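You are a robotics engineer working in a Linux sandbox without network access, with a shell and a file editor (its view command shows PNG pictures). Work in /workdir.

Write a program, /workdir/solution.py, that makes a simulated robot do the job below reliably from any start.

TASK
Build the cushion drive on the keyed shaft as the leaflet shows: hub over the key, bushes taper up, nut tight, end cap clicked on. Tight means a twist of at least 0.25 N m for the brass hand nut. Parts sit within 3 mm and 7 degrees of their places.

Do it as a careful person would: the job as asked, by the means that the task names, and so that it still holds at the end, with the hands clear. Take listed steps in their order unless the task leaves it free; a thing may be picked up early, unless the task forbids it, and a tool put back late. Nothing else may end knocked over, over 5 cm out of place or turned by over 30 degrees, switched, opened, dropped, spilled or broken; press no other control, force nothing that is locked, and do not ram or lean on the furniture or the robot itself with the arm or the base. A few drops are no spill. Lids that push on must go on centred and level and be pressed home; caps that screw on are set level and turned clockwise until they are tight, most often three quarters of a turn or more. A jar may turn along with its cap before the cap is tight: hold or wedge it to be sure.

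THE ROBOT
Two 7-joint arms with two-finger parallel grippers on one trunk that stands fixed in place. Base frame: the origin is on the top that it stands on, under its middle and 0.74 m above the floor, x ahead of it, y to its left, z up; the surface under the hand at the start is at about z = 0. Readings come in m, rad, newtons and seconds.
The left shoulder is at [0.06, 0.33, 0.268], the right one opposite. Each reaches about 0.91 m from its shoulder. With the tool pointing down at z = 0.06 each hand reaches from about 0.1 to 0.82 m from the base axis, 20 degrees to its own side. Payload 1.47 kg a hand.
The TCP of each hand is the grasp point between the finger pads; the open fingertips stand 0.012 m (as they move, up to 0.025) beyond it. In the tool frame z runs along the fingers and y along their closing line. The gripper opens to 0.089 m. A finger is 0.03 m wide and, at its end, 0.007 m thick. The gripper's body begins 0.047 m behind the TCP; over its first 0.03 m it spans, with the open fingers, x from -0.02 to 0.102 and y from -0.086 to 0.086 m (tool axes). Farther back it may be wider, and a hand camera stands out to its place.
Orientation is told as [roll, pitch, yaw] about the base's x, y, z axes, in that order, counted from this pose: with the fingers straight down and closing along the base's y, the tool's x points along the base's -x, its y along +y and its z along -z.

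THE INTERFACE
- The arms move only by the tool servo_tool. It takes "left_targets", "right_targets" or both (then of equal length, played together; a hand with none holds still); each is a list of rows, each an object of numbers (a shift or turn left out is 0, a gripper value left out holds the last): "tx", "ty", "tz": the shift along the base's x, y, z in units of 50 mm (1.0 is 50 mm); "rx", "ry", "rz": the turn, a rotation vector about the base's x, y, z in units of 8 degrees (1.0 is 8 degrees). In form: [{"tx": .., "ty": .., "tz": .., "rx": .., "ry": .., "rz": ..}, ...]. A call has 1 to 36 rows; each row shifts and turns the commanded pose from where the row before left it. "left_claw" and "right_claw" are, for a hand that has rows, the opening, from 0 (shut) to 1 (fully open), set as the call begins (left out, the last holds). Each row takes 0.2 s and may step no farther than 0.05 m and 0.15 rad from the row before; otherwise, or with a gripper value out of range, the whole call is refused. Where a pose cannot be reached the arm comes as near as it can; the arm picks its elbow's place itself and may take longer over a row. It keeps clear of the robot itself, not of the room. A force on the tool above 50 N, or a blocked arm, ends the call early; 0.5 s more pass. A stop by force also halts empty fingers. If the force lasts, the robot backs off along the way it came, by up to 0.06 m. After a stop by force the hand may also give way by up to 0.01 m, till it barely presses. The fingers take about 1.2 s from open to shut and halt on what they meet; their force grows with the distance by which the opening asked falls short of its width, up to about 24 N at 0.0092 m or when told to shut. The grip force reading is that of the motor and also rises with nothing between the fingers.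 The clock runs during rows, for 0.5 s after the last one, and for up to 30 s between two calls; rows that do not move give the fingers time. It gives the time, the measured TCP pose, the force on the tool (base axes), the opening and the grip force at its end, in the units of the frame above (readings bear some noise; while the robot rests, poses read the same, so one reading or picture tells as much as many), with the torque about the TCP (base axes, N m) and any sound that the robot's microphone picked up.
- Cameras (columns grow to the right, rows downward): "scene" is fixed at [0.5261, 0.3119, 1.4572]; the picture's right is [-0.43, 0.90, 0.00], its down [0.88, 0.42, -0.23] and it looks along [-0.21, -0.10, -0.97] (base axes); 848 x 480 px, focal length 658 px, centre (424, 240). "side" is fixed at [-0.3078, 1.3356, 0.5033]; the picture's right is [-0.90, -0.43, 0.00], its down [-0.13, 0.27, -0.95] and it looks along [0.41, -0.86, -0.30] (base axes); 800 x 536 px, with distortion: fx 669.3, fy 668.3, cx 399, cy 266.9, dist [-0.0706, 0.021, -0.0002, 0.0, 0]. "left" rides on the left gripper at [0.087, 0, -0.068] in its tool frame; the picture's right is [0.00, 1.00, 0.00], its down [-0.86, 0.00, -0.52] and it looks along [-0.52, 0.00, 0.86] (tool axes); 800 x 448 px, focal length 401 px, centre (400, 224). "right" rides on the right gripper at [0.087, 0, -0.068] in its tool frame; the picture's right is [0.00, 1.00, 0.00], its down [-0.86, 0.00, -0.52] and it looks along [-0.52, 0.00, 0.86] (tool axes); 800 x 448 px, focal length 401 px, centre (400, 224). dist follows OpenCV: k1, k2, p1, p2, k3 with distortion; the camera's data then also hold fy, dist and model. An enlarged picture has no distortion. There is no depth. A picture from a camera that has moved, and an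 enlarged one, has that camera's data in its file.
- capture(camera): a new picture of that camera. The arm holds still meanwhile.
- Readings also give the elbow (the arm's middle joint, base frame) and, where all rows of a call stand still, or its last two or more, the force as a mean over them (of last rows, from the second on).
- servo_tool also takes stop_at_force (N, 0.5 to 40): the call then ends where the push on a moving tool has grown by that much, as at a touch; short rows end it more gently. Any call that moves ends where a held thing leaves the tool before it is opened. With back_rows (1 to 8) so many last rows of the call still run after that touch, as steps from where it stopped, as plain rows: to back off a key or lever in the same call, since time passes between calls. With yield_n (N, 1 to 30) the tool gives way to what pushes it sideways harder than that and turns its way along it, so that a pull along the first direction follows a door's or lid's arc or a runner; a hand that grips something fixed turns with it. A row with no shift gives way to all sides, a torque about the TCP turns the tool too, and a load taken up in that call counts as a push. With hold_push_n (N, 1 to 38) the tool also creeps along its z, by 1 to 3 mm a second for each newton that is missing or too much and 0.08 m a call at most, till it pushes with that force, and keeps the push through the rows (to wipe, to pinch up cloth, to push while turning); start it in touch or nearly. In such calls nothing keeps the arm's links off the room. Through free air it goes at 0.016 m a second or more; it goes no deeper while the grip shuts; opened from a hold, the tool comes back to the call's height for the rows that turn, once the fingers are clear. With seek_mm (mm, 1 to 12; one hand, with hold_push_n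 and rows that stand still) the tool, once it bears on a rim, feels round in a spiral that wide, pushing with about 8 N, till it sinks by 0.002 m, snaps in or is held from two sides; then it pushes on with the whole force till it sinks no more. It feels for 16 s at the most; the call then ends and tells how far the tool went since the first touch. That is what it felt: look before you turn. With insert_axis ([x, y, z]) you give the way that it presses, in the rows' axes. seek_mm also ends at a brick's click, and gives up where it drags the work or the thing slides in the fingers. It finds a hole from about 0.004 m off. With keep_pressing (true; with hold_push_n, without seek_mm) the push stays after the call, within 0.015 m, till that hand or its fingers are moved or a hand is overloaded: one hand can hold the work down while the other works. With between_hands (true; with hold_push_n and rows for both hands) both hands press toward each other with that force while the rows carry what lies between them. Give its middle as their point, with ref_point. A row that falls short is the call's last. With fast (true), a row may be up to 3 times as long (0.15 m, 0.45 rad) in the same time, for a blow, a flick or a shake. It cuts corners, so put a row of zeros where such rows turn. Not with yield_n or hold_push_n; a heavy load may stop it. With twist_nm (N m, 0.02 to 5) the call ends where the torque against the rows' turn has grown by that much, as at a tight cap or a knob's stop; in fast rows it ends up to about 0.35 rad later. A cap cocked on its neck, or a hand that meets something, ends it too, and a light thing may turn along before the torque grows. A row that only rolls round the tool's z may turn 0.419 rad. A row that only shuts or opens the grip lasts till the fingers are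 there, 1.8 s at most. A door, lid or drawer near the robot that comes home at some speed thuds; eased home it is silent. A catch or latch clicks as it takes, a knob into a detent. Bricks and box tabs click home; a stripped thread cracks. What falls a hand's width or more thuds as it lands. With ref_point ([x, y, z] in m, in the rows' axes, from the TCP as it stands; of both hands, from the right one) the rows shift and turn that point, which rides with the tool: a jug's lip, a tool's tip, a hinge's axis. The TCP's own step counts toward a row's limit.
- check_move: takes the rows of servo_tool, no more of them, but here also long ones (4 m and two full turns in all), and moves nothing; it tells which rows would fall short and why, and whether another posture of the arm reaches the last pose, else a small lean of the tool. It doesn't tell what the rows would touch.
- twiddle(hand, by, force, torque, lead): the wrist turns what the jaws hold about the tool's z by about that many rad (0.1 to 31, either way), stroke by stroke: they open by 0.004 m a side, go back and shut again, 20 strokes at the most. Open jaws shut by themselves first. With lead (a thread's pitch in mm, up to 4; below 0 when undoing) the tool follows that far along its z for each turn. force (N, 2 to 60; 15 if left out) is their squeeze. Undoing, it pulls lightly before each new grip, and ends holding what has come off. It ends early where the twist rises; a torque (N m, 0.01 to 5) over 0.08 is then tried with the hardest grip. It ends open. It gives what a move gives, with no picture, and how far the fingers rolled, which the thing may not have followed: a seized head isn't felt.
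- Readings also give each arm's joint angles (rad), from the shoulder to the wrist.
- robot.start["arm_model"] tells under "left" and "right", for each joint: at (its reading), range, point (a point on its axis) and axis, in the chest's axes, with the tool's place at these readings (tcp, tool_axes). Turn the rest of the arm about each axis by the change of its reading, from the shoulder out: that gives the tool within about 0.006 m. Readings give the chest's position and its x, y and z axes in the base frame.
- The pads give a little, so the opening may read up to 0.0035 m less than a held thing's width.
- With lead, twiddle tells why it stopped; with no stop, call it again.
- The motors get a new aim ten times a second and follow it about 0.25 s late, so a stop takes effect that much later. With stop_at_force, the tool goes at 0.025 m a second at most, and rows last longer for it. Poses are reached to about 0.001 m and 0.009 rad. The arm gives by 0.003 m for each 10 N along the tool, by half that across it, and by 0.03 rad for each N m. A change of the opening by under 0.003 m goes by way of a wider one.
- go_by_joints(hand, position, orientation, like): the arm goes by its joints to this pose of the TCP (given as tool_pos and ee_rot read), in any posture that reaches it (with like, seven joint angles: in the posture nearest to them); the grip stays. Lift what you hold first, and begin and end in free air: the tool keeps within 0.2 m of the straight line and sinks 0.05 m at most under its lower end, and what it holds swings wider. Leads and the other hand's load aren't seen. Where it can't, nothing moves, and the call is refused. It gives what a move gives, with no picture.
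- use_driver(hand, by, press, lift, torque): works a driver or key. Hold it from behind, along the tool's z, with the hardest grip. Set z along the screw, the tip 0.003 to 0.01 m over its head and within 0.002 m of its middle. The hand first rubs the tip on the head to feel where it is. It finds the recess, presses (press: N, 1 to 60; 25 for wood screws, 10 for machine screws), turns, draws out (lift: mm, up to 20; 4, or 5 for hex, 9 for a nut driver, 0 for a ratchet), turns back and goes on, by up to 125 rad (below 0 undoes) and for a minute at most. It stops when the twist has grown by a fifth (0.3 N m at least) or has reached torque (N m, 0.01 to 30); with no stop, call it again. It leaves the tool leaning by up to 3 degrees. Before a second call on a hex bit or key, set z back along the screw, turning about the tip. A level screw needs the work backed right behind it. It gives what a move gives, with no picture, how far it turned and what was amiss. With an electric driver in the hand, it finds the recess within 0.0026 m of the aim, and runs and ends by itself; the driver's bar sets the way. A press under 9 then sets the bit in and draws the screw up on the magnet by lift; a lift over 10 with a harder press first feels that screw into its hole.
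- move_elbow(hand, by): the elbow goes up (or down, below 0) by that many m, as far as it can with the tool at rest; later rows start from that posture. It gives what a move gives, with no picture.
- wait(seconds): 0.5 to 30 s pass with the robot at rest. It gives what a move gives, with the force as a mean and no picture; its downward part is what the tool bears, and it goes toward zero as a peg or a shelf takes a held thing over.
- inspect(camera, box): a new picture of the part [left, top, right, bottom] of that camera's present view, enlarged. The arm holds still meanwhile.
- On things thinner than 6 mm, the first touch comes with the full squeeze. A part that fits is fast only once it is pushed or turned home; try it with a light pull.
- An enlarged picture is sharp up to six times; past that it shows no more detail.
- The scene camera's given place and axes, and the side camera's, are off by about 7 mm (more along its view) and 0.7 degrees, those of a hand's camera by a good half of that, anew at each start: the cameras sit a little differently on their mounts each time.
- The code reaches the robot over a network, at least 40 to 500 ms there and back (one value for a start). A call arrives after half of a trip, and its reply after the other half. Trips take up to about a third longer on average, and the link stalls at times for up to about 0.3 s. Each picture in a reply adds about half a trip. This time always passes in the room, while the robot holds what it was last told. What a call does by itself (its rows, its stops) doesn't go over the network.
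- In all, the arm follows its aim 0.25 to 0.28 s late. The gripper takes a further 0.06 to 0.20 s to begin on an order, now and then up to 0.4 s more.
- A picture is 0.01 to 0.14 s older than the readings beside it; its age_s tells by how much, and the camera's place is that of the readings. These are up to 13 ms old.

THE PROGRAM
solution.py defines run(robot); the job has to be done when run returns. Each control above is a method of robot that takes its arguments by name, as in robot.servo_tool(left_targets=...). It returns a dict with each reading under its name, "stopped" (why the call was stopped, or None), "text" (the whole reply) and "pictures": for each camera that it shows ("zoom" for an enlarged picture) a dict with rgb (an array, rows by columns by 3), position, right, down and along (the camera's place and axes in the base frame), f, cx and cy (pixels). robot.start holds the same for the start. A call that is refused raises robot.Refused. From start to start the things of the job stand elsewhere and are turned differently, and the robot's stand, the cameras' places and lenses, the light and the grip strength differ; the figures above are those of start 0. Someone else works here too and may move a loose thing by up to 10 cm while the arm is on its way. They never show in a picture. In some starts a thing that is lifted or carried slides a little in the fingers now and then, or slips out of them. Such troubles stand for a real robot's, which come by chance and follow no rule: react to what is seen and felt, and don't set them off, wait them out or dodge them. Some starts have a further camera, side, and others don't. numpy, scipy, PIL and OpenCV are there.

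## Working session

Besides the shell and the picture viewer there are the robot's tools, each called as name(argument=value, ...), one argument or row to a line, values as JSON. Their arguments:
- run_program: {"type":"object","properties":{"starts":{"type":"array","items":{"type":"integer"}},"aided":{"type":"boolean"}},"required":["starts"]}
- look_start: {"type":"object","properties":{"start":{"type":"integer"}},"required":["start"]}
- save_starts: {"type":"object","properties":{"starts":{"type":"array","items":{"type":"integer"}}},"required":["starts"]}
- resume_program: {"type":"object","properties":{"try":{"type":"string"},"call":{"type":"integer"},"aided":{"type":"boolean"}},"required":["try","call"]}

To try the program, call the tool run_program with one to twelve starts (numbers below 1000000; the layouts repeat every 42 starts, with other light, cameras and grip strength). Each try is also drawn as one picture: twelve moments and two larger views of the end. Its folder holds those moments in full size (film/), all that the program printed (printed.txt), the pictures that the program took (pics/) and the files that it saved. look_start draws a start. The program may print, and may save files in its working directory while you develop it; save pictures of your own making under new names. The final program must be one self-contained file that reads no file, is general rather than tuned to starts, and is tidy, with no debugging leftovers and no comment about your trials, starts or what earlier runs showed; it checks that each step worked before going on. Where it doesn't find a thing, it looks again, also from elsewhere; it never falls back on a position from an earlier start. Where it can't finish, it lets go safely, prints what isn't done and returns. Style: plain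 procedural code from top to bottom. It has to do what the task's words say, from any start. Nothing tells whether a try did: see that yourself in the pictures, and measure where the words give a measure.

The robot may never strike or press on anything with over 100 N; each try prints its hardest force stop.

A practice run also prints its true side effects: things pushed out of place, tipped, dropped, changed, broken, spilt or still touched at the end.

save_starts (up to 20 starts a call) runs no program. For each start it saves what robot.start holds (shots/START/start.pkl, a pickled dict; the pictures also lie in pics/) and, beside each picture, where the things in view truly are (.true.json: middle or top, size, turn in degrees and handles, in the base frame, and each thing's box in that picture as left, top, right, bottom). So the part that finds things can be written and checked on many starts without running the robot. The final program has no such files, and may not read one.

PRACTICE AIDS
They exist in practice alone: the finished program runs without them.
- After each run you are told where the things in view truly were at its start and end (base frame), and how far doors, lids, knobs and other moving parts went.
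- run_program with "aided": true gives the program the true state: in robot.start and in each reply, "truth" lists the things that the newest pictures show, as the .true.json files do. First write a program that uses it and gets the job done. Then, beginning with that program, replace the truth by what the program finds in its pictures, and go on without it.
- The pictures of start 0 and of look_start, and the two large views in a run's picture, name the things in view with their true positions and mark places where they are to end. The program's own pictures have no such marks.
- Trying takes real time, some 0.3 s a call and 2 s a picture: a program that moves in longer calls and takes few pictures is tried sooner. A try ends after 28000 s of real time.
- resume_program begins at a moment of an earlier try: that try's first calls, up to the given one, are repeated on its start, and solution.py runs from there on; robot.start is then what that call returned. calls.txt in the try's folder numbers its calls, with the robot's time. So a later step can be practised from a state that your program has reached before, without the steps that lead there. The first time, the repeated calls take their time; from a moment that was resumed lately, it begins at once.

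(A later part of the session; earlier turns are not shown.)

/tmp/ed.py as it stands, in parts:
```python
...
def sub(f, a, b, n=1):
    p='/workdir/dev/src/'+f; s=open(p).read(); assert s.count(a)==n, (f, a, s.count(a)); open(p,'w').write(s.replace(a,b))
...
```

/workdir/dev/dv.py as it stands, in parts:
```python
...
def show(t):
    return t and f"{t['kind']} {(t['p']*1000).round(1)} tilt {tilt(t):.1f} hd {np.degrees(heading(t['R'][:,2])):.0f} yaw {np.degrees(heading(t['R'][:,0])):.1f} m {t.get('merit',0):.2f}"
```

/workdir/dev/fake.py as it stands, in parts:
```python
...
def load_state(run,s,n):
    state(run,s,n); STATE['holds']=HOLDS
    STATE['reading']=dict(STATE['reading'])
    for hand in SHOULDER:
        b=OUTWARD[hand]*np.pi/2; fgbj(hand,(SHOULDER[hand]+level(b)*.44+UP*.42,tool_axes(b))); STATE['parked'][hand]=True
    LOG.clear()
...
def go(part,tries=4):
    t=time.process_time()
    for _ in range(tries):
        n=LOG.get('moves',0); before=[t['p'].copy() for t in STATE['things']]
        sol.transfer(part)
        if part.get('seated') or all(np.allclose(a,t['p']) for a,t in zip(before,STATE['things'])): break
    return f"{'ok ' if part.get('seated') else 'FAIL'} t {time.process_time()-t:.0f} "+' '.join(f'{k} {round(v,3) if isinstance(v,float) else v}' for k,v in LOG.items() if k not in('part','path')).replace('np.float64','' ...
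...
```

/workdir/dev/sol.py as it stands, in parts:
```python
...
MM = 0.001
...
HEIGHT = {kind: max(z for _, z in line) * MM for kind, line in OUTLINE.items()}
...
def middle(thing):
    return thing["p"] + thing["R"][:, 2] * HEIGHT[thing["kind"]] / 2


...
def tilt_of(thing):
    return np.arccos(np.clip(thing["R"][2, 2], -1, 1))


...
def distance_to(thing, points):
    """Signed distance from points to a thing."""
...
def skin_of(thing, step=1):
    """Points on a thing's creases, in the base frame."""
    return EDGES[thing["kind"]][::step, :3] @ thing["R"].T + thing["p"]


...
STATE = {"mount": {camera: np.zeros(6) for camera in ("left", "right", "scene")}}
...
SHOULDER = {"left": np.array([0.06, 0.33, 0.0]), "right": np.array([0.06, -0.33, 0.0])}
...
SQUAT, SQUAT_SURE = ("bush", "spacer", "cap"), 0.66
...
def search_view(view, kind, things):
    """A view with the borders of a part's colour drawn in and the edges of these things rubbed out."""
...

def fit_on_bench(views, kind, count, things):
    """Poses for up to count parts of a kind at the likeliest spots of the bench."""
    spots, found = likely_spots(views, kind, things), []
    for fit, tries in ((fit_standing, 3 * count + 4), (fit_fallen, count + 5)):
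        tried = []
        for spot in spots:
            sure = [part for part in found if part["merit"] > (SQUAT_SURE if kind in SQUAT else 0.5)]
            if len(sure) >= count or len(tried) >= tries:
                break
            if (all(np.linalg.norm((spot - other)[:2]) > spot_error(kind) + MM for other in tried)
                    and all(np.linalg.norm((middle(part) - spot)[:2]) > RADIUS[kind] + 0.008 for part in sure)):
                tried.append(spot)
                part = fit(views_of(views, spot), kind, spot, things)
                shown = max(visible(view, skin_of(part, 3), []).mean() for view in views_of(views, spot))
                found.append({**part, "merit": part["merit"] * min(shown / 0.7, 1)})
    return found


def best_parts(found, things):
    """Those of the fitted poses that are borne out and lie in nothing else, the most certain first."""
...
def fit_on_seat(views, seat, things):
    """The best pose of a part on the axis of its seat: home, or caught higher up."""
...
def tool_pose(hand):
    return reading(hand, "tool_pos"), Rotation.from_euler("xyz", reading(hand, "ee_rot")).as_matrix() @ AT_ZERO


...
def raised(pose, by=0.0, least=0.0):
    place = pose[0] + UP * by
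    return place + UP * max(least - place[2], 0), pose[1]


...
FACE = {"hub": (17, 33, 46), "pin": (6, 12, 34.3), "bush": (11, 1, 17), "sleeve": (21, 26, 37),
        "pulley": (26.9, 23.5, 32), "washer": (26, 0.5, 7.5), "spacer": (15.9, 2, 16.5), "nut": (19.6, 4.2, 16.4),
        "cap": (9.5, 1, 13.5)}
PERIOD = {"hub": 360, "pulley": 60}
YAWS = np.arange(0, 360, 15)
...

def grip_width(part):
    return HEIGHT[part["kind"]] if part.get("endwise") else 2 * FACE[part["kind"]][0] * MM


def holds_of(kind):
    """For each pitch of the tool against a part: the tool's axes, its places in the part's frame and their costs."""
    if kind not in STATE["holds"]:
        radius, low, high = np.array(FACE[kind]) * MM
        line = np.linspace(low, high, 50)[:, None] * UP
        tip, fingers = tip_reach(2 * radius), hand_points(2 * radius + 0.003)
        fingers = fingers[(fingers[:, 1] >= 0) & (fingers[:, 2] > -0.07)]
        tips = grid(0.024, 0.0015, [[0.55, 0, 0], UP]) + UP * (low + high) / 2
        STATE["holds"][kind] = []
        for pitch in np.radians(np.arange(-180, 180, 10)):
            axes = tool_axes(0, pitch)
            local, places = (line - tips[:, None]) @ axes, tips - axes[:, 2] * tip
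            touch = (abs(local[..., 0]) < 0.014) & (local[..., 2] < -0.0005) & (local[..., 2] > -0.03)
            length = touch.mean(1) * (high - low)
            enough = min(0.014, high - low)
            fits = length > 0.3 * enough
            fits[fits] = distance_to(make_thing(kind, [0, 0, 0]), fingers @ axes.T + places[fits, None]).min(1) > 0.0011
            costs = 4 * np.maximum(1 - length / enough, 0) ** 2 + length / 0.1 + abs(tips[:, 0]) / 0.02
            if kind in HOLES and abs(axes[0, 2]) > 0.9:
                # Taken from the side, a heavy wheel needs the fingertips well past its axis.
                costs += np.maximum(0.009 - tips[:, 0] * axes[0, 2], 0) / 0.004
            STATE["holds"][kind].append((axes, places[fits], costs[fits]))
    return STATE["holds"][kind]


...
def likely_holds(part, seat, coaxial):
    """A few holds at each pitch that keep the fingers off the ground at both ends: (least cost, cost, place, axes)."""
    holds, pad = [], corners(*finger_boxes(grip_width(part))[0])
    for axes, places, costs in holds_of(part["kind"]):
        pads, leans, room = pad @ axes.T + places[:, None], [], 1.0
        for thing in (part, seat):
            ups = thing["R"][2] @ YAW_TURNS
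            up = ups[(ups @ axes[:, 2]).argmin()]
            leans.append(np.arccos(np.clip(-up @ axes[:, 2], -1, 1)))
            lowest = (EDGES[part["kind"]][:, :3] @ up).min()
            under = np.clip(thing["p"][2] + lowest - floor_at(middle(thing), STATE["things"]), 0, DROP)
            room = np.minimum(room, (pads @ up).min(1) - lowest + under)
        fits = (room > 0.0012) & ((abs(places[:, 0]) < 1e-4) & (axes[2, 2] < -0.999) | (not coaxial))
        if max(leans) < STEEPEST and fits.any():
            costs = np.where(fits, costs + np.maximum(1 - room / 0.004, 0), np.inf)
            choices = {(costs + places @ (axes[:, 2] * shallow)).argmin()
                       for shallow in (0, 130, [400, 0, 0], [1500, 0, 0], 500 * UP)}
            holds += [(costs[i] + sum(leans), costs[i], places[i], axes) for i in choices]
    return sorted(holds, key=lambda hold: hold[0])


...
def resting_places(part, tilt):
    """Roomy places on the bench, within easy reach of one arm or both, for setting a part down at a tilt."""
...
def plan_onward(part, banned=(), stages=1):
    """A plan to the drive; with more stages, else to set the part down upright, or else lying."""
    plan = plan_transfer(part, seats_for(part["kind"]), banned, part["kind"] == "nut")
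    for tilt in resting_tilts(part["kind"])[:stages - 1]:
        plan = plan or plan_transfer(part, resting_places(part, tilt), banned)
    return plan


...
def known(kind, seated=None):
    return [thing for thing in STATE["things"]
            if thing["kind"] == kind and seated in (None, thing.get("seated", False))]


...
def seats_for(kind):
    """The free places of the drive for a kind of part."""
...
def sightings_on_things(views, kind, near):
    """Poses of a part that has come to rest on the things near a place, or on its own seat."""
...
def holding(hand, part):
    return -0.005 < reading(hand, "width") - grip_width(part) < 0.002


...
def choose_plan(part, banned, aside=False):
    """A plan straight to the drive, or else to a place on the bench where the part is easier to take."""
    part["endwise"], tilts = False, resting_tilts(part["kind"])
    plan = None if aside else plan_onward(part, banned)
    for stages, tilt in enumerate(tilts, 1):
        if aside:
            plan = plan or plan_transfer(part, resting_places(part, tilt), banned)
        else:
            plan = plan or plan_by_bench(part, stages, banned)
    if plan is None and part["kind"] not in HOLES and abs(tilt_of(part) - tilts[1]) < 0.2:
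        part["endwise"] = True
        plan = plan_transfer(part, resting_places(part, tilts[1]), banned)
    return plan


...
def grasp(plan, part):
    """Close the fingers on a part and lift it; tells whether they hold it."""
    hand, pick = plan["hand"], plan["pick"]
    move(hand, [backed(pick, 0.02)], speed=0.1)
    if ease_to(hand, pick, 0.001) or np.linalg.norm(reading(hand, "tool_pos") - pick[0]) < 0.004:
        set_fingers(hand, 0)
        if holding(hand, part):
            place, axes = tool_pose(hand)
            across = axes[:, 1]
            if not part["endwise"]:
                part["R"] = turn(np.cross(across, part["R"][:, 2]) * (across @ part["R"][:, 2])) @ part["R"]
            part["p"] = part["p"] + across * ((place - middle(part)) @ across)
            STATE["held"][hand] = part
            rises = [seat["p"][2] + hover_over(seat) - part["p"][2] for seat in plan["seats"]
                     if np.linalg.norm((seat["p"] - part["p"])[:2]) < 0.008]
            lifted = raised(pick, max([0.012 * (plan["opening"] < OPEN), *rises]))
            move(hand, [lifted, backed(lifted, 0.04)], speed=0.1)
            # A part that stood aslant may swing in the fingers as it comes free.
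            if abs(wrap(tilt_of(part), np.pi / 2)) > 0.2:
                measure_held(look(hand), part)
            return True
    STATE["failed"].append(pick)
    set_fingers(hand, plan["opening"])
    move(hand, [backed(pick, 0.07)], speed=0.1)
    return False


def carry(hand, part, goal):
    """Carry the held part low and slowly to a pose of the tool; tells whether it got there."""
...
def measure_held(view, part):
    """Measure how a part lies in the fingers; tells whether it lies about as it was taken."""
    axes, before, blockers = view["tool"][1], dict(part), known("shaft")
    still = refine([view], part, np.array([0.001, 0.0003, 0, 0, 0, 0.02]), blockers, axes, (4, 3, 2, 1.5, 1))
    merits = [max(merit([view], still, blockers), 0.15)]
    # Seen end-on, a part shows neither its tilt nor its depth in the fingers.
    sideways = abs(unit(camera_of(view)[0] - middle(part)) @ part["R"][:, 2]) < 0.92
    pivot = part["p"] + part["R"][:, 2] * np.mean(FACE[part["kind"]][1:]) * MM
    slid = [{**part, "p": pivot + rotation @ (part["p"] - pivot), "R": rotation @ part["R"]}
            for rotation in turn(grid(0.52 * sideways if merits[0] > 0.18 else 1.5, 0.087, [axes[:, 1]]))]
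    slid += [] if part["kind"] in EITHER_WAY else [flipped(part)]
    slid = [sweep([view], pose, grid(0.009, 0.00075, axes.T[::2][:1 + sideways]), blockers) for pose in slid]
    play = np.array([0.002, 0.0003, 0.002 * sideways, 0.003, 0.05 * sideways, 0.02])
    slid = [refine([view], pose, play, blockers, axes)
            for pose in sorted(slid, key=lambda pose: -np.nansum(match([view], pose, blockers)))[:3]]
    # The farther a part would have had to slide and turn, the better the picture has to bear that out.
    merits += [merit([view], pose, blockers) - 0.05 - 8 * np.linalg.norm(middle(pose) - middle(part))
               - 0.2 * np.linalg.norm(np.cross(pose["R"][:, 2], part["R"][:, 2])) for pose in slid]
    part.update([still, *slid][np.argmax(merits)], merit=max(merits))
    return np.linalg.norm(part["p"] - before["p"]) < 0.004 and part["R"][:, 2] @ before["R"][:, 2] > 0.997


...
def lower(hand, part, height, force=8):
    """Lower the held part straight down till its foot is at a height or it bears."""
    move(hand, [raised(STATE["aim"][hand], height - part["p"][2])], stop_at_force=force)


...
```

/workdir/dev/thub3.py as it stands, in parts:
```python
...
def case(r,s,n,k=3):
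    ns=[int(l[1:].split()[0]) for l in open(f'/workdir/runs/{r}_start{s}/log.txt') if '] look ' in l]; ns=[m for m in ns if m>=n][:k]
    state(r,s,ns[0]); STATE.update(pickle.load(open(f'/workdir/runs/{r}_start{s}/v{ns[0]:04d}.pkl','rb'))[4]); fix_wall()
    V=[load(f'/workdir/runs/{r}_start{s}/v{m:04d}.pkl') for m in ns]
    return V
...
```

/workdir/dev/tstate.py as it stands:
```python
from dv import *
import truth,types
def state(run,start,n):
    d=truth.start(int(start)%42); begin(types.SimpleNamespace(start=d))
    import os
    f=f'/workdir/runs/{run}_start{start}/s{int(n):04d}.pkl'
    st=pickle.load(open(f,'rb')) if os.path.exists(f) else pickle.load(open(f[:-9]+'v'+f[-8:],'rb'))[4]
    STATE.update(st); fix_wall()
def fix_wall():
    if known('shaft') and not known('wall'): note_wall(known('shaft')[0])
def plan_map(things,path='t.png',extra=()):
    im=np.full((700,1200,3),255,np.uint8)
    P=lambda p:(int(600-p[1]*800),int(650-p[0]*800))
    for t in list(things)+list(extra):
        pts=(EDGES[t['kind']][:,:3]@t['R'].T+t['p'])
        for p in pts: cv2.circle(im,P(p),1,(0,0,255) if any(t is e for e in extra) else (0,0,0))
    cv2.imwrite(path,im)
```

```bash
cd /workdir/runs; python3 - <<'E'
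import glob,re
for f in sorted(glob.glob('0[123]*/log.txt')):
    t=open(f).read()
    if 'inject' in t or int(f[:3])<17: continue
    L=t.split('\n')
    for i,l in enumerate(L):
        if '<find_again' in l:
            prev=[x for x in L[max(0,i-30):i] if '<inspect_part' in x]
            k=prev[-1].split('>')[1][:14] if prev else ''
            m=re.findall(r"'([^']*)'",l)
            print(f.split('/')[0],l.split(']')[0],k,'->',re.sub(' +',' ',m[-1]) if m else None)
E
```

```text
017_start42 [137 264  True pin [229 -> pin [217.6 557.7 10.3] tilt 97.0 hd -2 yaw 177.8 m 0.36
017_start42 [158 301  True pin [218 -> pin [303.1 429.1 10.3] tilt 97.0 hd 24 yaw -156.2 m 0.36
017_start42 [262 452  True pin [517 -> pin [460.9 112.7 10.3] tilt 97.0 hd 51 yaw -129.1 m 0.39
017_start49 [198 311  True pin [488 -> pin [488.9 323.9 0. ] tilt 0.0 hd 68 yaw -0.0 m 0.64
017_start49 [363 605  True bush [31 -> bush [387.8 482.8 11. ] tilt 90.0 hd -19 yaw 149.9 m 0.57
017_start49 [473 757  True bush [39 -> bush [390.8 424.4 11. ] tilt 90.0 hd -45 yaw 136.2 m 0.62
017_start53 [204 391  -> pin [252.8 -29.3 36.3] tilt 0.7 hd 48 yaw -0.0 m 0.59
017_start53 [264 539  False pin [28 -> pin [291.8 98.8 10.3] tilt 97.0 hd -120 yaw 59.8 m 0.37
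017_start62 [196 309  True pin [128 -> pin [128.2 6.4 -0. ] tilt 0.0 hd -93 yaw -0.0 m 0.69
017_start73 [128 280  True nut [478 -> nut [502.7 1.7 -0. ] tilt 0.0 hd -100 yaw -0.0 m 0.78
017_start73 [239 456  True pin [260 -> pin [266.7 287.2 10.3] tilt 97.0 hd 107 yaw -72.5 m 0.38
017_start73 [467 821  True pin [ 44 -> pin [ 450.2 -139.2 10.3] tilt 97.0 hd -31 yaw 149.2 m 0.43
020_start54 [419 782  True pulley [ -> pulley [265.6 -62.7 -0. ] tilt 0.0 hd -160 yaw 32.6 m 0.79
020_start64 [86 198  True hub [324 -> hub [316.9 145.7 0. ] tilt 0.0 hd -94 yaw -37.7 m 0.66
020_start64 [107 235  True hub [317 -> hub [316.6 138.7 0. ] tilt 0.0 hd -26 yaw -44.1 m 0.63
020_start73 [277 648  True pin [440 -> pin [413.3 -85.5 10.3] tilt 97.0 hd -94 yaw 85.7 m 0.43
020_start73 [559 1254  True nut [161 -> nut [185.6 -96. -0. ] tilt 0.0 hd 95 yaw 0.0 m 0.77
020_start80 [86 233  True hub [224 -> hub [276.4 220. -0. ] tilt 0.0 hd 78 yaw 61.6 m 0.64
021_start44 [85 154  True hub [147 -> hub [67.8 43. -0. ] tilt 0.0 hd -133 yaw 113.5 m 0.69
021_start63 [79 148  False hub [ 5 -> hub [-29.7 184.3 -0. ] tilt 0.0 hd 152 yaw 33.9 m 0.71
024_start63 [96 174  False hub [-2 -> hub [ 59.4 169.1 -0. ] tilt 0.0 hd 166 yaw 36.3 m 0.63
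024_start63 [117 207  True hub [ 59 -> hub [-29.7 184.3 0. ] tilt 0.0 hd 80 yaw 34.0 m 0.71
025_start70 [465 813  False bush [3 -> bush [336.6 10.8 11. ] tilt 90.0 hd -90 yaw 89.9 m 0.62
026_start43 [544 873  -> spacer [334.1 10.9 57.8] tilt 19.6 hd -98 yaw -0.5 m 0.55
027_start90 [613 1104  True cap [306 -> cap [368.8 270.3 0. ] tilt 0.0 hd -68 yaw 0.0 m 0.77
027_start92 [459 868  True pulley [ -> pulley [278.4 77.9 -0. ] tilt 0.0 hd 163 yaw 10.7 m 0.78
027_start92 [555 1038  True nut [404 -> nut [426.2 251.4 -0. ] tilt 0.0 hd 85 yaw 0.0 m 0.70
027_start93 [88 150  True hub [314 -> hub [313.4 280.7 0. ] tilt 0.0 hd -135 yaw -48.8 m 0.71
027_start93 [406 642  True sleeve [ -> sleeve [477.8 297.4 0. ] tilt 0.0 hd 97 yaw -0.0 m 0.71
027_start97 [177 300  True pin [420 -> pin [399.6 316.6 10.3] tilt 97.0 hd 76 yaw -103.9 m 0.45
027_start97 [225 381  True pin [369 -> pin [339.2 116.5 10.3] tilt 97.0 hd 117 yaw -62.5 m 0.39
027_start97 [299 547  -> pin [333.4 145.7 19.8] tilt 84.2 hd -161 yaw -159.4 m 0.31
027_start97 [367 711  -> pin [333.5 147. 21.1] tilt 82.7 hd -162 yaw -164.0 m 0.31
027_start97 [441 885  -> pin [ 726.9 -554.2 10.3] tilt 97.0 hd -180 yaw 0.3 m 0.22
027_start97 [457 922  False pin [ 7 -> pin [329.9 141.7 27. ] tilt 97.5 hd -150 yaw 30.0 m 0.34
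027_start97 [519 1077  -> pin [-104.8 12.5 10.3] tilt 97.0 hd 104 yaw -75.8 m 0.21
027_start97 [584 1222  -> pin [-110.7 40.8 -0. ] tilt 0.0 hd 72 yaw 0.0 m 0.25
027_start97 [652 1421  -> pin [ 623.5 -710.5 -0. ] tilt 0.0 hd 135 yaw -0.0 m 0.26
027_start97 [752 1606  -> pin [ -49.6 -742.5 10.3] tilt 97.0 hd -88 yaw 92.4 m 0.25
027_start97 [820 1737  -> pin [329.8 143. 27. ] tilt 95.2 hd -150 yaw 29.9 m 0.33
027_start97 [881 1886  -> pin [ 622.9 -710.2 -0. ] tilt 0.0 hd 178 yaw -0.0 m 0.26
027_start97 [956 2016  -> pin [329.8 143.2 25.3] tilt 95.6 hd -150 yaw 29.9 m 0.33
027_start97 [1017 2163  -> pin [ 13.8 -571.6 0. ] tilt 0.0 hd -72 yaw -0.0 m 0.33
027_start97 [1084 2281  -> pin [ 629.7 -710.9 10.3] tilt 97.0 hd -165 yaw 15.1 m 0.25
027_start98 [305 482  True bush [ 4 -> bush [ 508.3 -122.3 -0. ] tilt 0.0 hd 70 yaw 0.0 m 0.77
028_start100 [139 262  -> pin [292.7 329.7 10.3] tilt 97.0 hd 28 yaw -151.8 m 0.43
028_start100 [148 306  -> pin [292.7 329.6 10.3] tilt 97.0 hd 28 yaw -151.7 m 0.43
028_start100 [168 368  -> pin [291.3 356.3 10.3] tilt 97.0 hd 9 yaw -170.7 m 0.38
028_start100 [197 450  True pin [291 -> pin [291.2 356.2 10.3] tilt 97.0 hd 9 yaw -170.5 m 0.38
028_start100 [405 845  -> bush [346.3 32.6 0. ] tilt 0.0 hd -90 yaw -0.0 m 0.73
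028_start100 [443 909  -> bush [308.8 335.3 11. ] tilt 90.0 hd -179 yaw 0.7 m 0.58
028_start100 [452 937  -> bush [287.7 335.3 11. ] tilt 90.0 hd -0 yaw 179.2 m 0.57
028_start100 [470 992  -> bush [287.9 352.4 11. ] tilt 90.0 hd 0 yaw 0.0 m 0.63
028_start100 [868 1754  True nut [462 -> nut [463.6 244.9 19.8] tilt 90.0 hd -135 yaw -137.9 m 0.52
028_start100 [885 1793  False nut [46 -> nut [463.4 244.9 19.8] tilt 90.0 hd -135 yaw -136.6 m 0.52
028_start100 [1018 2190  -> cap [177.6 116.5 16.7] tilt 180.0 hd 90 yaw -180.0 m 0.79
028_start101 [137 310  -> pin [369.3 2.6 10.3] tilt 97.0 hd 61 yaw -119.4 m 0.33
028_start101 [332 730  -> bush [167.7 -24.1 0. ] tilt 0.0 hd -62 yaw -0.0 m 0.68
028_start101 [370 803  -> bush [247. 182.5 11. ] tilt 90.0 hd -15 yaw 164.3 m 0.62
028_start101 [735 1565  True nut [ 53 -> nut [159.8 -26.9 19.8] tilt 90.0 hd 90 yaw -90.3 m 0.44
028_start101 [757 1611  True nut [160 -> nut [159.1 -13.8 19.8] tilt 90.0 hd 90 yaw -90.0 m 0.47
028_start101 [798 1699  True nut [160 -> nut [205.6 25.3 0. ] tilt 0.0 hd 42 yaw -0.0 m 0.76
028_start101 [883 2003  True cap [595 -> cap [222.8 -4.1 0. ] tilt 0.0 hd -105 yaw -0.0 m 0.58
028_start101 [1039 2497  True cap [301 -> cap [310.4 77.2 70. ] tilt 91.6 hd 15 yaw -165.4 m 0.52
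028_start101 [1100 2628  -> cap [ 241.8 -201.9 9.5] tilt 90.0 hd -8 yaw 176.3 m 0.23
028_start101 [1167 2753  -> None
028_start101 [1228 2869  -> cap [ 219.2 -167.9 9.5] tilt 90.0 hd -14 yaw 168.5 m 0.22
028_start101 [1295 2999  -> None
028_start101 [1314 3044  -> cap [283.3 117.7 68.9] tilt 86.8 hd -175 yaw -179.6 m 0.32
028_start101 [1382 3188  -> cap [254.1 -63.7 9.5] tilt 90.0 hd 177 yaw 164.4 m 0.23
028_start101 [1449 3321  -> None
028_start102 [97 160  True hub [128 -> hub [ 64.5 148.7 0. ] tilt 0.0 hd -90 yaw 94.4 m 0.70
028_start102 [305 486  True bush [ 4 -> bush [ 405.4 -157.5 -0. ] tilt 0.0 hd 67 yaw 0.0 m 0.75
028_start102 [344 547  -> bush [173.4 96.5 11. ] tilt 90.0 hd -74 yaw 108.4 m 0.61
028_start102 [704 1193  True nut [161 -> nut [161.5 -24.9 19.8] tilt 90.0 hd 90 yaw -89.2 m 0.47
028_start102 [843 1554  -> cap [159.4 119.3 16.7] tilt 180.0 hd -18 yaw -180.0 m 0.77
028_start102 [903 1676  -> cap [364.3 278.5 16.7] tilt 180.0 hd 112 yaw -180.0 m 0.74
028_start102 [1056 2045  True cap [159 -> cap [159.8 20.3 16.7] tilt 180.0 hd 103 yaw -180.0 m 0.77
028_start107 [146 308  -> pin [233.7 -30.3 0.4] tilt 62.6 hd 100 yaw 88.4 m 0.33
028_start107 [165 388  -> pin [222.9 -17.7 28.8] tilt 107.7 hd 3 yaw -179.5 m 0.31
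028_start107 [183 454  -> pin [ -76.4 -104.9 10.3] tilt 97.0 hd 28 yaw -151.5 m 0.32
028_start107 [201 525  False pin [ - -> pin [226.6 11.1 10.3] tilt 97.0 hd -88 yaw 91.8 m 0.38
028_start107 [264 695  -> pin [-58.1 66.8 10.3] tilt 97.0 hd 92 yaw -87.5 m 0.29
028_start107 [330 872  -> pin [504.1 192.2 0. ] tilt 0.0 hd -16 yaw 0.0 m 0.48
028_start107 [500 1160  -> pin [-58.1 88.6 10.3] tilt 97.0 hd 93 yaw -87.3 m 0.20
028_start107 [521 1250  False pin [-5 -> pin [ -66.3 -395.1 10.3] tilt 97.0 hd -177 yaw 3.4 m 0.40
028_start107 [583 1368  -> pin [-63.7 12.5 10.3] tilt 97.0 hd 179 yaw -1.0 m 0.32
028_start107 [648 1542  -> None
028_start107 [709 1665  -> pin [ 212.6 -696. 10.3] tilt 97.0 hd -3 yaw 177.3 m 0.27
028_start107 [777 1793  -> pin [ -55.3 -667.9 10.3] tilt 97.0 hd -154 yaw 25.6 m 0.23
028_start107 [845 1921  -> pin [-64.8 77.1 35.5] tilt 180.0 hd 77 yaw -180.0 m 0.26
028_start107 [852 1949  -> pin [ -66.9 -433.6 10.3] tilt 97.0 hd -175 yaw 5.4 m 0.40
028_start107 [879 2034  False pin [ - -> pin [ -63.3 -599.2 10.3] tilt 97.0 hd -179 yaw 1.2 m 0.32
028_start107 [946 2165  -> pin [ 271.1 -703.7 10.3] tilt 97.0 hd 176 yaw -3.6 m 0.26
028_start108 [141 315  -> pin [174.2 269. 10.3] tilt 97.0 hd -75 yaw 105.2 m 0.33
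028_start108 [185 411  True pin [317 -> pin [316.1 502.7 -0. ] tilt 0.0 hd 73 yaw 0.0 m 0.69
028_start108 [351 733  -> bush [244. 101.9 0. ] tilt 0.0 hd -100 yaw -0.0 m 0.69
028_start108 [605 1243  -> bush [238.2 82.9 0. ] tilt 0.0 hd -138 yaw -0.0 m 0.70
028_start108 [892 1946  -> bush [237.8 82.5 0. ] tilt 0.0 hd -96 yaw 0.0 m 0.70
028_start108 [944 2080  True bush [45 -> bush [227.3 126.9 11. ] tilt 90.0 hd -60 yaw -60.4 m 0.62
028_start108 [994 2170  True sleeve [ -> sleeve [157.1 484. 0. ] tilt 0.0 hd 129 yaw -0.0 m 0.72
028_start108 [1096 2367  True spacer [ -> spacer [233.7 74.8 -0. ] tilt 0.0 hd -133 yaw 0.0 m 0.58
028_start108 [1182 2556  True nut [313 -> nut [319.6 59.9 -0. ] tilt 0.0 hd -30 yaw 0.0 m 0.75
028_start108 [1234 2665  True nut [325 -> nut [342.2 35.2 0. ] tilt 0.0 hd 118 yaw 0.0 m 0.78
028_start108 [1256 2704  True nut [342 -> nut [364. 31.3 0. ] tilt 0.0 hd 51 yaw 0.0 m 0.76
028_start108 [1343 3011  -> cap [240.1 99.5 -0. ] tilt 0.0 hd -126 yaw -0.0 m 0.59
028_start108 [1364 3050  True cap [240 -> cap [239.2 97.9 0. ] tilt 0.0 hd -114 yaw -0.0 m 0.60
028_start108 [1394 3111  True cap [240 -> cap [241.7 98.9 0. ] tilt 0.0 hd -118 yaw -0.0 m 0.60
028_start108 [1467 3248  -> cap [243.1 99. -0. ] tilt 0.0 hd -139 yaw -0.0 m 0.61
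028_start108 [1541 3380  -> cap [242.6 98.4 -0. ] tilt 0.0 hd -143 yaw -0.0 m 0.61
028_start108 [1616 3512  -> cap [244.9 98.6 -0. ] tilt 0.0 hd -144 yaw -0.0 m 0.61
028_start108 [1690 3645  -> cap [246.6 99. -0. ] tilt 0.0 hd -118 yaw -0.0 m 0.61
028_start108 [1764 3777  -> cap [247.6 99. 0. ] tilt 0.0 hd -124 yaw -0.0 m 0.59
028_start108 [1839 3910  -> cap [249.4 99.8 -0. ] tilt 0.0 hd -107 yaw -0.0 m 0.61
028_start108 [1913 4044  -> cap [250.1 100. 0. ] tilt 0.0 hd -90 yaw -0.0 m 0.60
028_start108 [1987 4178  -> cap [252. 100.5 -0. ] tilt 0.0 hd -69 yaw -0.0 m 0.60
028_start109 [132 236  -> pin [280.1 66.9 10.3] tilt 97.0 hd 1 yaw -178.6 m 0.34
028_start109 [327 554  True bush [ 4 -> bush [160.4 -58.7 0. ] tilt 0.0 hd -18 yaw -0.0 m 0.71
028_start109 [363 620  -> bush [266.6 36.1 11. ] tilt 90.0 hd -180 yaw -178.5 m 0.55
028_start109 [372 648  -> bush [256.2 45.1 17.9] tilt 96.9 hd -91 yaw 79.5 m 0.59
028_start109 [703 1424  False bush [2 -> bush [247.7 93.1 11. ] tilt 90.0 hd 137 yaw -43.4 m 0.63
028_start109 [918 1788  True nut [ 34 -> nut [ 334.2 -209.6 0. ] tilt 0.0 hd -32 yaw 0.0 m 0.77
028_start109 [1021 2079  True cap [316 -> cap [319.3 159.2 16.7] tilt 180.0 hd -160 yaw -180.0 m 0.77
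028_start109 [1075 2196  True cap [235 -> cap [175.9 126.7 0. ] tilt 0.0 hd -55 yaw -0.0 m 0.74
028_start136 [130 301  -> pin [ 366.6 -239.3 10.3] tilt 97.0 hd 15 yaw -165.5 m 0.33
028_start136 [187 503  -> pin [ 366.6 -238.9 10.3] tilt 97.0 hd 14 yaw -166.1 m 0.33
028_start136 [215 594  -> pin [ 379.3 -255.8 10.3] tilt 97.0 hd 40 yaw -139.9 m 0.39
028_start136 [408 990  -> bush [337.7 74.8 0. ] tilt 0.0 hd -10 yaw 0.0 m 0.68
028_start136 [443 1060  -> bush [ 193.7 -235.4 11. ] tilt 90.0 hd -26 yaw 151.1 m 0.62
028_start136 [555 1246  -> bush [ 418.1 -276.9 0. ] tilt 0.0 hd -17 yaw -0.0 m 0.72
028_start136 [619 1346  -> bush [ 418. -276.8 0. ] tilt 0.0 hd -14 yaw -0.0 m 0.71
028_start136 [893 1943  True nut [ 44 -> nut [ 176.5 -124.2 19.8] tilt 90.0 hd 46 yaw -131.8 m 0.49
028_start136 [992 2264  -> cap [216.4 -55.1 0. ] tilt 0.0 hd 70 yaw 0.0 m 0.73
029_start111 [388 676  True sleeve [ -> sleeve [210. 255.8 0. ] tilt 0.0 hd -131 yaw 0.0 m 0.72
029_start111 [492 904  True spacer [ -> spacer [ 315.1 -187.2 -0. ] tilt 0.0 hd -143 yaw 0.0 m 0.65
029_start116 [176 294  True pin [439 -> pin [472.7 212.3 10.3] tilt 97.0 hd 46 yaw -134.1 m 0.54
029_start117 [118 250  True pin [144 -> pin [175.1 122.4 10.3] tilt 97.0 hd 142 yaw -38.1 m 0.43
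029_start117 [513 1031  True spacer [ -> spacer [ 301.5 -275. -0. ] tilt 0.0 hd -151 yaw 0.0 m 0.68
029_start120 [587 1137  -> cap [325.6 56.1 67.7] tilt 88.7 hd 128 yaw 128.8 m 0.67
030_start124 [138 307  -> pin [ 368.5 -605.1 35.5] tilt 180.0 hd -164 yaw -180.0 m 0.56
030_start124 [156 346  -> pin [284.4 -30.4 10.3] tilt 97.0 hd -19 yaw 160.9 m 0.45
030_start124 [354 753  -> bush [274. -87.2 11. ] tilt 90.0 hd 45 yaw -135.4 m 0.65
030_start124 [392 832  -> bush [422.6 3.8 11. ] tilt 90.0 hd 100 yaw -84.1 m 0.63
030_start124 [688 1410  -> nut [154.4 -13.9 19.8] tilt 90.0 hd -47 yaw 135.9 m 0.56
030_start124 [800 1756  True cap [450 -> cap [156.9 127.8 9.5] tilt 90.0 hd -89 yaw 88.9 m 0.65
030_start125 [135 250  -> pin [269.9 127.6 10.3] tilt 97.0 hd 50 yaw -130.1 m 0.54
030_start125 [328 560  True bush [15 -> bush [160.1 -1.5 21. ] tilt 180.0 hd -86 yaw -180.0 m 0.81
030_start125 [367 638  -> bush [277.4 138.3 11. ] tilt 90.0 hd -171 yaw -145.8 m 0.62
030_start125 [376 670  -> bush [277.6 138.3 11. ] tilt 90.0 hd -171 yaw 77.0 m 0.59
030_start125 [393 729  -> bush [275.5 154.2 11. ] tilt 90.0 hd -173 yaw -165.7 m 0.64
030_start125 [711 1317  True nut [ 42 -> nut [160.7 -28. 19.8] tilt 90.0 hd 89 yaw 88.5 m 0.57
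030_start125 [835 1653  True cap [ 24 -> cap [280.1 -98.7 16.7] tilt 180.0 hd -90 yaw -180.0 m 0.79
030_start126 [128 224  -> pin [228. 162.3 10.3] tilt 97.0 hd -110 yaw 69.9 m 0.44
030_start126 [307 522  True bush [ 3 -> bush [ 352.1 -177.1 0. ] tilt 0.0 hd 59 yaw -0.0 m 0.79
030_start126 [345 596  -> bush [196.7 159.5 11. ] tilt 90.0 hd -93 yaw -86.5 m 0.67
030_start126 [668 1128  True nut [407 -> nut [408.7 -61.4 19.8] tilt 90.0 hd 136 yaw 136.9 m 0.58
030_start126 [767 1417  -> cap [310. 509.9 9.5] tilt 90.0 hd 44 yaw 45.6 m 0.69
030_start128 [131 222  -> pin [212. -68. 10.3] tilt 97.0 hd 109 yaw -71.2 m 0.42
030_start128 [327 551  True bush [15 -> bush [159.3 -21.8 21. ] tilt 180.0 hd -139 yaw -180.0 m 0.81
030_start128 [370 626  -> bush [310.9 72.5 11. ] tilt 90.0 hd 161 yaw 167.8 m 0.65
030_start128 [678 1155  True nut [ 34 -> nut [ 375.1 -321.1 19.8] tilt 90.0 hd -0 yaw -0.7 m 0.59
030_start128 [794 1472  True cap [483 -> cap [159.5 27.2 9.5] tilt 90.0 hd -91 yaw 91.1 m 0.66
030_start137 [133 260  -> pin [ 281.6 -168.1 10.3] tilt 97.0 hd 177 yaw -3.5 m 0.50
030_start137 [156 299  True pin [ 28 -> pin [ 233.7 -170.6 10.3] tilt 97.0 hd -179 yaw 1.2 m 0.50
030_start137 [179 363  True pin [ 23 -> pin [ 225.3 -160.5 10.3] tilt 97.0 hd -172 yaw 7.9 m 0.50
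030_start137 [293 589  True pin [376 -> pin [388.1 325.2 10.3] tilt 97.0 hd 60 yaw -119.9 m 0.51
030_start137 [391 753  True bush [ 4 -> bush [151. -31.5 11. ] tilt 90.0 hd -45 yaw -44.4 m 0.65
030_start137 [429 824  -> bush [ 270.9 -157.4 11. ] tilt 90.0 hd 168 yaw -23.6 m 0.63
030_start137 [716 1354  True nut [  9 -> nut [ 160.1 -105.6 19.8] tilt 90.0 hd 90 yaw 89.7 m 0.60
030_start137 [826 1710  -> cap [155.3 16.6 9.5] tilt 90.0 hd 45 yaw -135.7 m 0.71
030_start145 [116 240  True pin [219 -> pin [213.4 98.1 10.3] tilt 97.0 hd -176 yaw 3.8 m 0.53
030_start145 [331 702  True bush [ 3 -> bush [ 181.7 -118.6 21. ] tilt 180.0 hd 152 yaw -180.0 m 0.80
030_start145 [372 789  -> bush [308.7 171.9 11. ] tilt 90.0 hd -169 yaw -174.1 m 0.64
030_start145 [664 1401  True nut [ 46 -> nut [210.4 -12.9 0. ] tilt 0.0 hd 151 yaw -0.0 m 0.79
030_start145 [715 1538  True nut [158 -> nut [159.5 -21.1 19.8] tilt 90.0 hd -89 yaw 91.7 m 0.54
030_start145 [820 1896  True cap [351 -> cap [161.8 130. 9.5] tilt 90.0 hd -93 yaw -109.3 m 0.65
030_start146 [138 292  -> pin [179.4 148.5 10.3] tilt 97.0 hd -115 yaw 64.7 m 0.47
030_start146 [269 536  True pin [272 -> pin [228.5 639.3 10.3] tilt 97.0 hd -63 yaw 116.7 m 0.48
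030_start146 [360 697  True bush [39 -> bush [400.2 80. 21. ] tilt 180.0 hd -27 yaw 180.0 m 0.81
030_start146 [397 757  -> bush [133.1 151.2 11. ] tilt 90.0 hd -79 yaw 97.5 m 0.66
030_start146 [759 1458  True nut [314 -> nut [313.9 -66.1 19.8] tilt 90.0 hd 44 yaw -135.9 m 0.62
030_start146 [884 1824  True cap [461 -> cap [460.2 439.4 16.7] tilt 180.0 hd 33 yaw -180.0 m 0.80
031_start183 [118 224  True pin [152 -> pin [217.1 236.7 10.3] tilt 97.0 hd 3 yaw -176.9 m 0.50
031_start183 [347 570  True bush [44 -> bush [383.9 6.9 0. ] tilt 0.0 hd 43 yaw 0.0 m 0.78
031_start183 [524 872  True spacer [ -> spacer [ 363.4 -172.9 -0. ] tilt 0.0 hd -112 yaw -0.0 m 0.61
031_start189 [253 502  True pin [421 -> pin [422.8 586.4 -0. ] tilt 0.0 hd -157 yaw 0.0 m 0.73
031_start189 [277 543  True pin [422 -> pin [421.5 592.1 0. ] tilt 0.0 hd 50 yaw -0.0 m 0.73
031_start189 [457 882  True sleeve [ -> sleeve [270.7 441.5 -0. ] tilt 0.0 hd -170 yaw -0.0 m 0.73
031_start189 [540 1046  True washer [ -> washer [393.2 -70. 0. ] tilt 0.0 hd 104 yaw -0.0 m 0.81
031_start196 [136 275  True pin [261 -> pin [274.8 215.8 10.3] tilt 97.0 hd 100 yaw -80.4 m 0.54
032_start171 [160 254  True pin [207 -> pin [206.8 585.2 0. ] tilt 0.0 hd 67 yaw 0.0 m 0.73
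032_start171 [250 387  True pin [491 -> pin [315.8 259.8 0. ] tilt 0.0 hd 99 yaw 0.0 m 0.67
032_start171 [517 798  True spacer [ -> spacer [429.9 37.6 -0. ] tilt 0.0 hd -64 yaw 0.0 m 0.68
032_start171 [567 882  True nut [ 43 -> nut [ 400.2 -151.9 0. ] tilt 0.0 hd 112 yaw -0.0 m 0.80
032_start171 [591 920  True nut [ 39 -> nut [377.4 -4.9 0. ] tilt 0.0 hd -106 yaw -0.0 m 0.78
032_start173 [163 323  True pin [213 -> pin [373.3 -6.2 10.3] tilt 97.0 hd 122 yaw -58.4 m 0.46
032_start173 [373 783  True bush [ 1 -> bush [140.4 10.7 -0. ] tilt 0.0 hd 114 yaw 0.0 m 0.79
032_start173 [544 1120  True pulley [ -> pulley [262.1 -75.3 34.7] tilt 40.9 hd -100 yaw -114.5 m 0.45
032_start173 [568 1222  False pulley  -> pulley [261.7 -78.1 33. ] tilt 180.0 hd 44 yaw -176.4 m 0.33
032_start173 [577 1269  False pulley  -> pulley [262.3 -75.3 34.9] tilt 39.6 hd -100 yaw -113.8 m 0.44
032_start173 [629 1389  -> pulley [305.3 -9.9 47.6] tilt 47.7 hd 9 yaw 24.4 m 0.39
032_start173 [720 1596  True nut [ 47 -> nut [ 410. -200.7 0. ] tilt 0.0 hd 59 yaw -0.0 m 0.81
032_start190 [116 222  True pin [446 -> pin [459.6 113.3 10.3] tilt 97.0 hd -0 yaw 179.7 m 0.53
032_start190 [486 817  True washer [ -> washer [ 275.9 -312.6 0. ] tilt 0.0 hd 74 yaw -0.0 m 0.81
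032_start199 [93 171  True hub [326 -> hub [322.5 223.5 0. ] tilt 0.0 hd 173 yaw 95.1 m 0.59
032_start205 [104 194  False pin [66 -> pin [499.6 703.3 10.3] tilt 97.0 hd 87 yaw -93.2 m 0.36
032_start205 [119 241  False pin [49 -> pin [444.8 296.8 10.3] tilt 97.0 hd 1 yaw -178.9 m 0.42
033_start172 [238 468  True pin [283 -> pin [323.4 98.5 10.3] tilt 97.0 hd -31 yaw 148.8 m 0.51
033_start174 [112 184  True pin [161 -> pin [ 82.3 229.4 10.3] tilt 97.0 hd 12 yaw -167.6 m 0.46
033_start181 [494 845  True spacer [ -> spacer [205.6 0.6 -0. ] tilt 0.0 hd 115 yaw 0.0 m 0.63
034_start177 [243 352  True pin [498 -> pin [497.1 34.2 10.3] tilt 97.0 hd 89 yaw -90.9 m 0.55
034_start177 [362 521  True bush [ 3 -> bush [ 292.1 -186.4 11. ] tilt 90.0 hd -15 yaw 165.2 m 0.65
034_start177 [522 765  True washer [ -> washer [ 293.1 -355.3 0. ] tilt 0.0 hd 22 yaw -0.0 m 0.83
034_start178 [329 664  True bush [ 6 -> bush [ 422.7 -115.7 11. ] tilt 90.0 hd 142 yaw 123.9 m 0.66
034_start178 [424 850  True sleeve [ -> sleeve [-32.2 152.1 0. ] tilt 0.0 hd -111 yaw 0.0 m 0.74
034_start182 [191 332  True pin [437 -> pin [464.7 491.1 10.3] tilt 97.0 hd 64 yaw -115.6 m 0.44
034_start185 [137 221  True pin [225 -> pin [ 142.2 -111.5 10.3] tilt 97.0 hd 36 yaw -144.5 m 0.44
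034_start186 [271 422  True bush [ 3 -> bush [ 236. -170.9 -0. ] tilt 0.0 hd 20 yaw -0.0 m 0.79
034_start206 [250 397  True bush [44 -> bush [440.3 235.3 0. ] tilt 0.0 hd 63 yaw 0.0 m 0.77
034_start206 [270 425  True bush [44 -> bush [440.3 235.1 -0. ] tilt 0.0 hd 129 yaw 0.0 m 0.78
034_start206 [402 664  True bush [44 -> bush [440.3 235.2 -0. ] tilt 0.0 hd 90 yaw -0.0 m 0.78
034_start206 [431 720  True bush [44 -> bush [440.5 235.1 -0. ] tilt 0.0 hd 76 yaw -0.0 m 0.78
034_start206 [503 848  -> bush [440.5 235.2 0. ] tilt 0.0 hd 8 yaw -0.0 m 0.78
034_start206 [576 970  -> bush [440.3 235.2 0. ] tilt 0.0 hd -155 yaw 0.0 m 0.77
034_start206 [649 1095  -> bush [440.5 235.3 0. ] tilt 0.0 hd 14 yaw 0.0 m 0.77
034_start206 [722 1220  -> bush [440.3 235.3 0. ] tilt 0.0 hd 59 yaw -0.0 m 0.78
034_start206 [795 1345  -> bush [440.3 235.2 0. ] tilt 0.0 hd 0 yaw 0.0 m 0.77
034_start206 [868 1469  -> bush [440.4 235.2 0. ] tilt 0.0 hd 22 yaw 0.0 m 0.77
034_start206 [941 1590  -> bush [440.3 235.1 0. ] tilt 0.0 hd 3 yaw 0.0 m 0.77
034_start206 [1014 1711  -> bush [440.3 235.2 0. ] tilt 0.0 hd 57 yaw -0.0 m 0.78
034_start206 [1087 1834  -> bush [440.4 235.3 0. ] tilt 0.0 hd 31 yaw 0.0 m 0.77
034_start206 [1160 1958  -> bush [440.4 235.3 0. ] tilt 0.0 hd 143 yaw 0.0 m 0.77
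034_start206 [1233 2082  -> bush [440.3 235.1 0. ] tilt 0.0 hd 3 yaw 0.0 m 0.77
037_start262 [353 601  True bush [ 5 -> bush [ 549.8 -143. 0. ] tilt 0.0 hd 88 yaw 0.0 m 0.76
037_start263 [139 241  True pin [106 -> pin [ 25.1 162.3 10.3] tilt 97.0 hd -31 yaw 149.2 m 0.45
037_start265 [161 330  True pin [226 -> pin [309.9 369.6 10.3] tilt 97.0 hd -153 yaw 27.2 m 0.49
037_start290 [92 192  True hub [223 -> hub [295.7 208.6 0. ] tilt 0.0 hd -175 yaw 60.5 m 0.61
037_start290 [166 384  -> hub [304.3 173.2 0. ] tilt 0.0 hd -91 yaw 103.6 m 0.27
037_start290 [217 537  -> hub [358.1 698.2 52.8] tilt 90.0 hd 89 yaw 84.2 m 0.35
037_start290 [232 587  False hub [35 -> hub [588.3 756.3 52.8] tilt 90.0 hd -98 yaw -88.4 m 0.38
037_start290 [278 713  -> hub [116.4 695.6 52.8] tilt 90.0 hd 90 yaw 91.5 m 0.31
037_start290 [293 761  False hub [11 -> hub [452.2 691.4 52.8] tilt 90.0 hd 91 yaw 93.7 m 0.52
037_start290 [338 887  -> hub [620.8 704.9 52.8] tilt 90.0 hd 89 yaw -1.3 m 0.32
037_start290 [406 1098  -> hub [152.9 698.8 52.8] tilt 90.0 hd 89 yaw 89.6 m 0.30
037_start290 [422 1148  False hub [15 -> hub [483.4 692.5 52.8] tilt 90.0 hd 89 yaw -91.6 m 0.50
037_start290 [467 1290  -> hub [306.6 698.3 52.8] tilt 90.0 hd 91 yaw 133.2 m 0.33
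037_start304 [231 384  True pin [ 47 -> pin [ 479.3 -293.5 10.3] tilt 97.0 hd 92 yaw -88.1 m 0.49
```

```bash
cd /workdir/dev; python3 - <<'E'
from ed import *
P,H,F='src/50_plan.py','src/70_handle.py','src/30_find.py'
import inspect; print(inspect.getsource(sub))
E
(python3 tfind.py 041 3 13 > /tmp/f_old_a.txt 2>&1 &) ; cp sol.py /tmp/sol_old.py; sleep 3
```

```text
def sub(f, a, b, n=1):
    p='/workdir/dev/src/'+f; s=open(p).read(); assert s.count(a)==n, (f, a, s.count(a)); open(p,'w').write(s.replace(a,b))
```

```bash
cd /workdir/dev; python3 - <<'E'
from ed import *
P,H,F='50_plan.py','70_handle.py','30_find.py'
sub(P,'''PERIOD = {''','''# A sleeve that stands upside down is held by its flange instead.
FLANGE = (26, 0.3, 4)
PERIOD = {''')
sub(P,'''def grip_width(part):
    return HEIGHT[part["kind"]] if part.get("endwise") else 2 * FACE[part["kind"]][0] * MM


def holds_of(kind):''','''def face_of(part):
    return FLANGE if part.get("by_flange") else FACE[part["kind"]]


def grip_width(part):
    return HEIGHT[part["kind"]] if part.get("endwise") else 2 * face_of(part)[0] * MM


def holds_of(kind, face):''')
sub(P,'''    if kind not in STATE["holds"]:
        radius, low, high = np.array(FACE[kind]) * MM''','''    if (kind, face) not in STATE["holds"]:
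        radius, low, high = np.array(face) * MM''')
sub(P,'STATE["holds"][kind]','STATE["holds"][kind, face]',3)
sub(P,'holds_of(part["kind"]):','holds_of(part["kind"], face_of(part)):')
sub(H,'''    plan = None if aside else plan_onward(part, banned)
''','''    part["by_flange"] = part["kind"] == "sleeve" and tilt_of(part) > 2.6
    plan = None if aside else plan_onward(part, banned)
''')
sub(H,'np.mean(FACE[part["kind"]][1:])','np.mean(face_of(part)[1:])')
sub(H,'''    if holding(hand, part):
        lower(hand, part, 0.0, force=5)
''','''    if holding(hand, part):
        place, axes = tool_pose(hand)
        spot = min(resting_places(part, 0), key=lambda spot: np.linalg.norm(spot["p"] - SHOULDER[hand]))
        carry(hand, part, raised((place + middle(spot) - middle(part), axes), 0.06))
        lower(hand, part, 0.0, force=5)
''')
sub(F,'''def fit_on_bench(''','''def is_sure(part, things):
    """Whether a fit rules out others; a part that seems to cut into a thing more likely leans on it."""
    gaps = [distance_to(thing, skin_of(part)).min() for thing in things
            if (part["kind"], thing["kind"]) != ("pin", "rack")]
    return part["merit"] > (SQUAT_SURE if part["kind"] in SQUAT else 0.5) and min(gaps) > -0.0015


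def fit_on_bench(''')
sub(F,'''[part for part in found if part["merit"] > (SQUAT_SURE if kind in SQUAT else 0.5)]''','[part for part in found if is_sure(part, things)]')
E
./build.sh; cat > tsl.py <<'E'
from fake import *
import sol
def show_plan(f):
    def g(part,*a,**k):
        t=time.process_time(); r=f(part,*a,**k)
        print('   plan',f'{time.process_time()-t:.0f}s',r and (r['hand'],round(r['cost'],2),r['opening'],round(np.degrees(np.arccos(-r['pick'][1][2,2]))),show(r['seats'][0]),(lambda l:(round(np.hypot(*l[:2])*1000,1),round(l[2]*1000,1)))((r['pick'][0]-part['p'])@part['R'])),flush=True); return r
    return g
sol.choose_plan=show_plan(sol.choose_plan)
load_state('041',7,423); STATE['misses']=[]; STATE['failed']=[]; h=known('sleeve')[0]; print(show(h)); print(go(h),flush=True)
E
python3 tsl.py; cat /tmp/f_old_a.txt
```

```text
sleeve [278.2 116.5  37.8] tilt 180.0 hd 115 yaw 180.0 m 0.78
   plan 52s ('right', np.float64(2.47), 0.066, 50, 'sleeve [221.5 100.   31.3] tilt 98.0 hd 0 yaw 180.0 m 0.00', (np.float64(17.1), np.float64(-9.2)))
   plan 1s ('right', np.float64(3.91), 0.056, 58, 'sleeve [299.5 -50.1  35.7] tilt 0.0 hd 0 yaw 0.0 m 0.00', (np.float64(15.2), np.float64(45.1)))
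ok  t 58 n 2 tway 1.1 gap ((0.0023), 'bush', 0.2) arm 0.074 len 0.461 over 0.034
041 13 383 13/13 48s sleeve [-38.7 405.4 26.3] tilt 98.0 hd -36 yaw 144.5 m 0.62 None err 2.3 | old m 0.62
041 13 422 6/10 23s sleeve [-38.8 405.2 26.3] tilt 98.0 hd -35 yaw 145.1 m 0.64 None err 2.2 | old m 0.65
```

```bash
cd /workdir/dev; pkill -f tfind.py; cat > tf2.py <<'E'
from thub3 import *
for r,s,n,kind in (('041',8,525,'washer'),('041',3,458,'pulley'),('041',13,0,'pulley')):
    if not n:
        L=open(f'/workdir/runs/{r}_start{s}/log.txt').read().split('\n'); n=int([l for l in L if 'inject '+kind in l][0][1:].split()[0])
    V=case(r,s,n); T=STATE['things']; c=[x for v in V for x in v['truth'] or [] if NAME.get(x['name'])==kind][-1]
    V=[search_view(v,kind,T) for v in V]; t=time.process_time()
    for p in best_parts(fit_on_bench(V,kind,1,T),T)[:2]: print(s,show(p),'err',((c['centre']-middle(p))*1000).round(1),c['tilt'],round(time.process_time()-t))
V=case('041',8,557); T=STATE['things']; V=[search_view(v,'washer',T) for v in V]
print([show(p) for p in sightings_on_things(V,'washer',known('shaft')[0]['p'])])
print(show(fit_on_seat(V,seats_for('washer')[0],T)))
E
python3 tf2.py
```

```text
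8 washer [384.7 197.2   9.7] tilt 20.1 hd 0 yaw -29.7 m 0.68 err [-1.  -1.2 -0.5] 20 9
8 washer [386.3 196.6   0. ] tilt 0.0 hd 76 yaw 0.0 m 0.54 err [-1.3 -0.6  9. ] 20 9
3 pulley [296.8  20.2   8.3] tilt 8.1 hd -92 yaw -75.3 m 0.79 err [-0.7  0.1  0.3] 8 55
3 pulley [297.1  18.4   0. ] tilt 0.0 hd 56 yaw 44.4 m 0.61 err [-1.1 -0.4  8.5] 8 55
13 pulley [270.1 -21.3   8.8] tilt 8.7 hd -88 yaw -3.1 m 0.79 err [-0.2 -0.2 -0.1] 8 53
13 pulley [268.7 -23.9   0. ] tilt 0.0 hd -68 yaw -1.4 m 0.63 err [ 1.3 -0.1  8.5] 8 53
['washer [300.5 251.   91. ] tilt 15.8 hd 17 yaw -1.4 m 0.37']
washer [300.5 251.   91. ] tilt 15.8 hd 17 yaw -1.4 m 0.37
```

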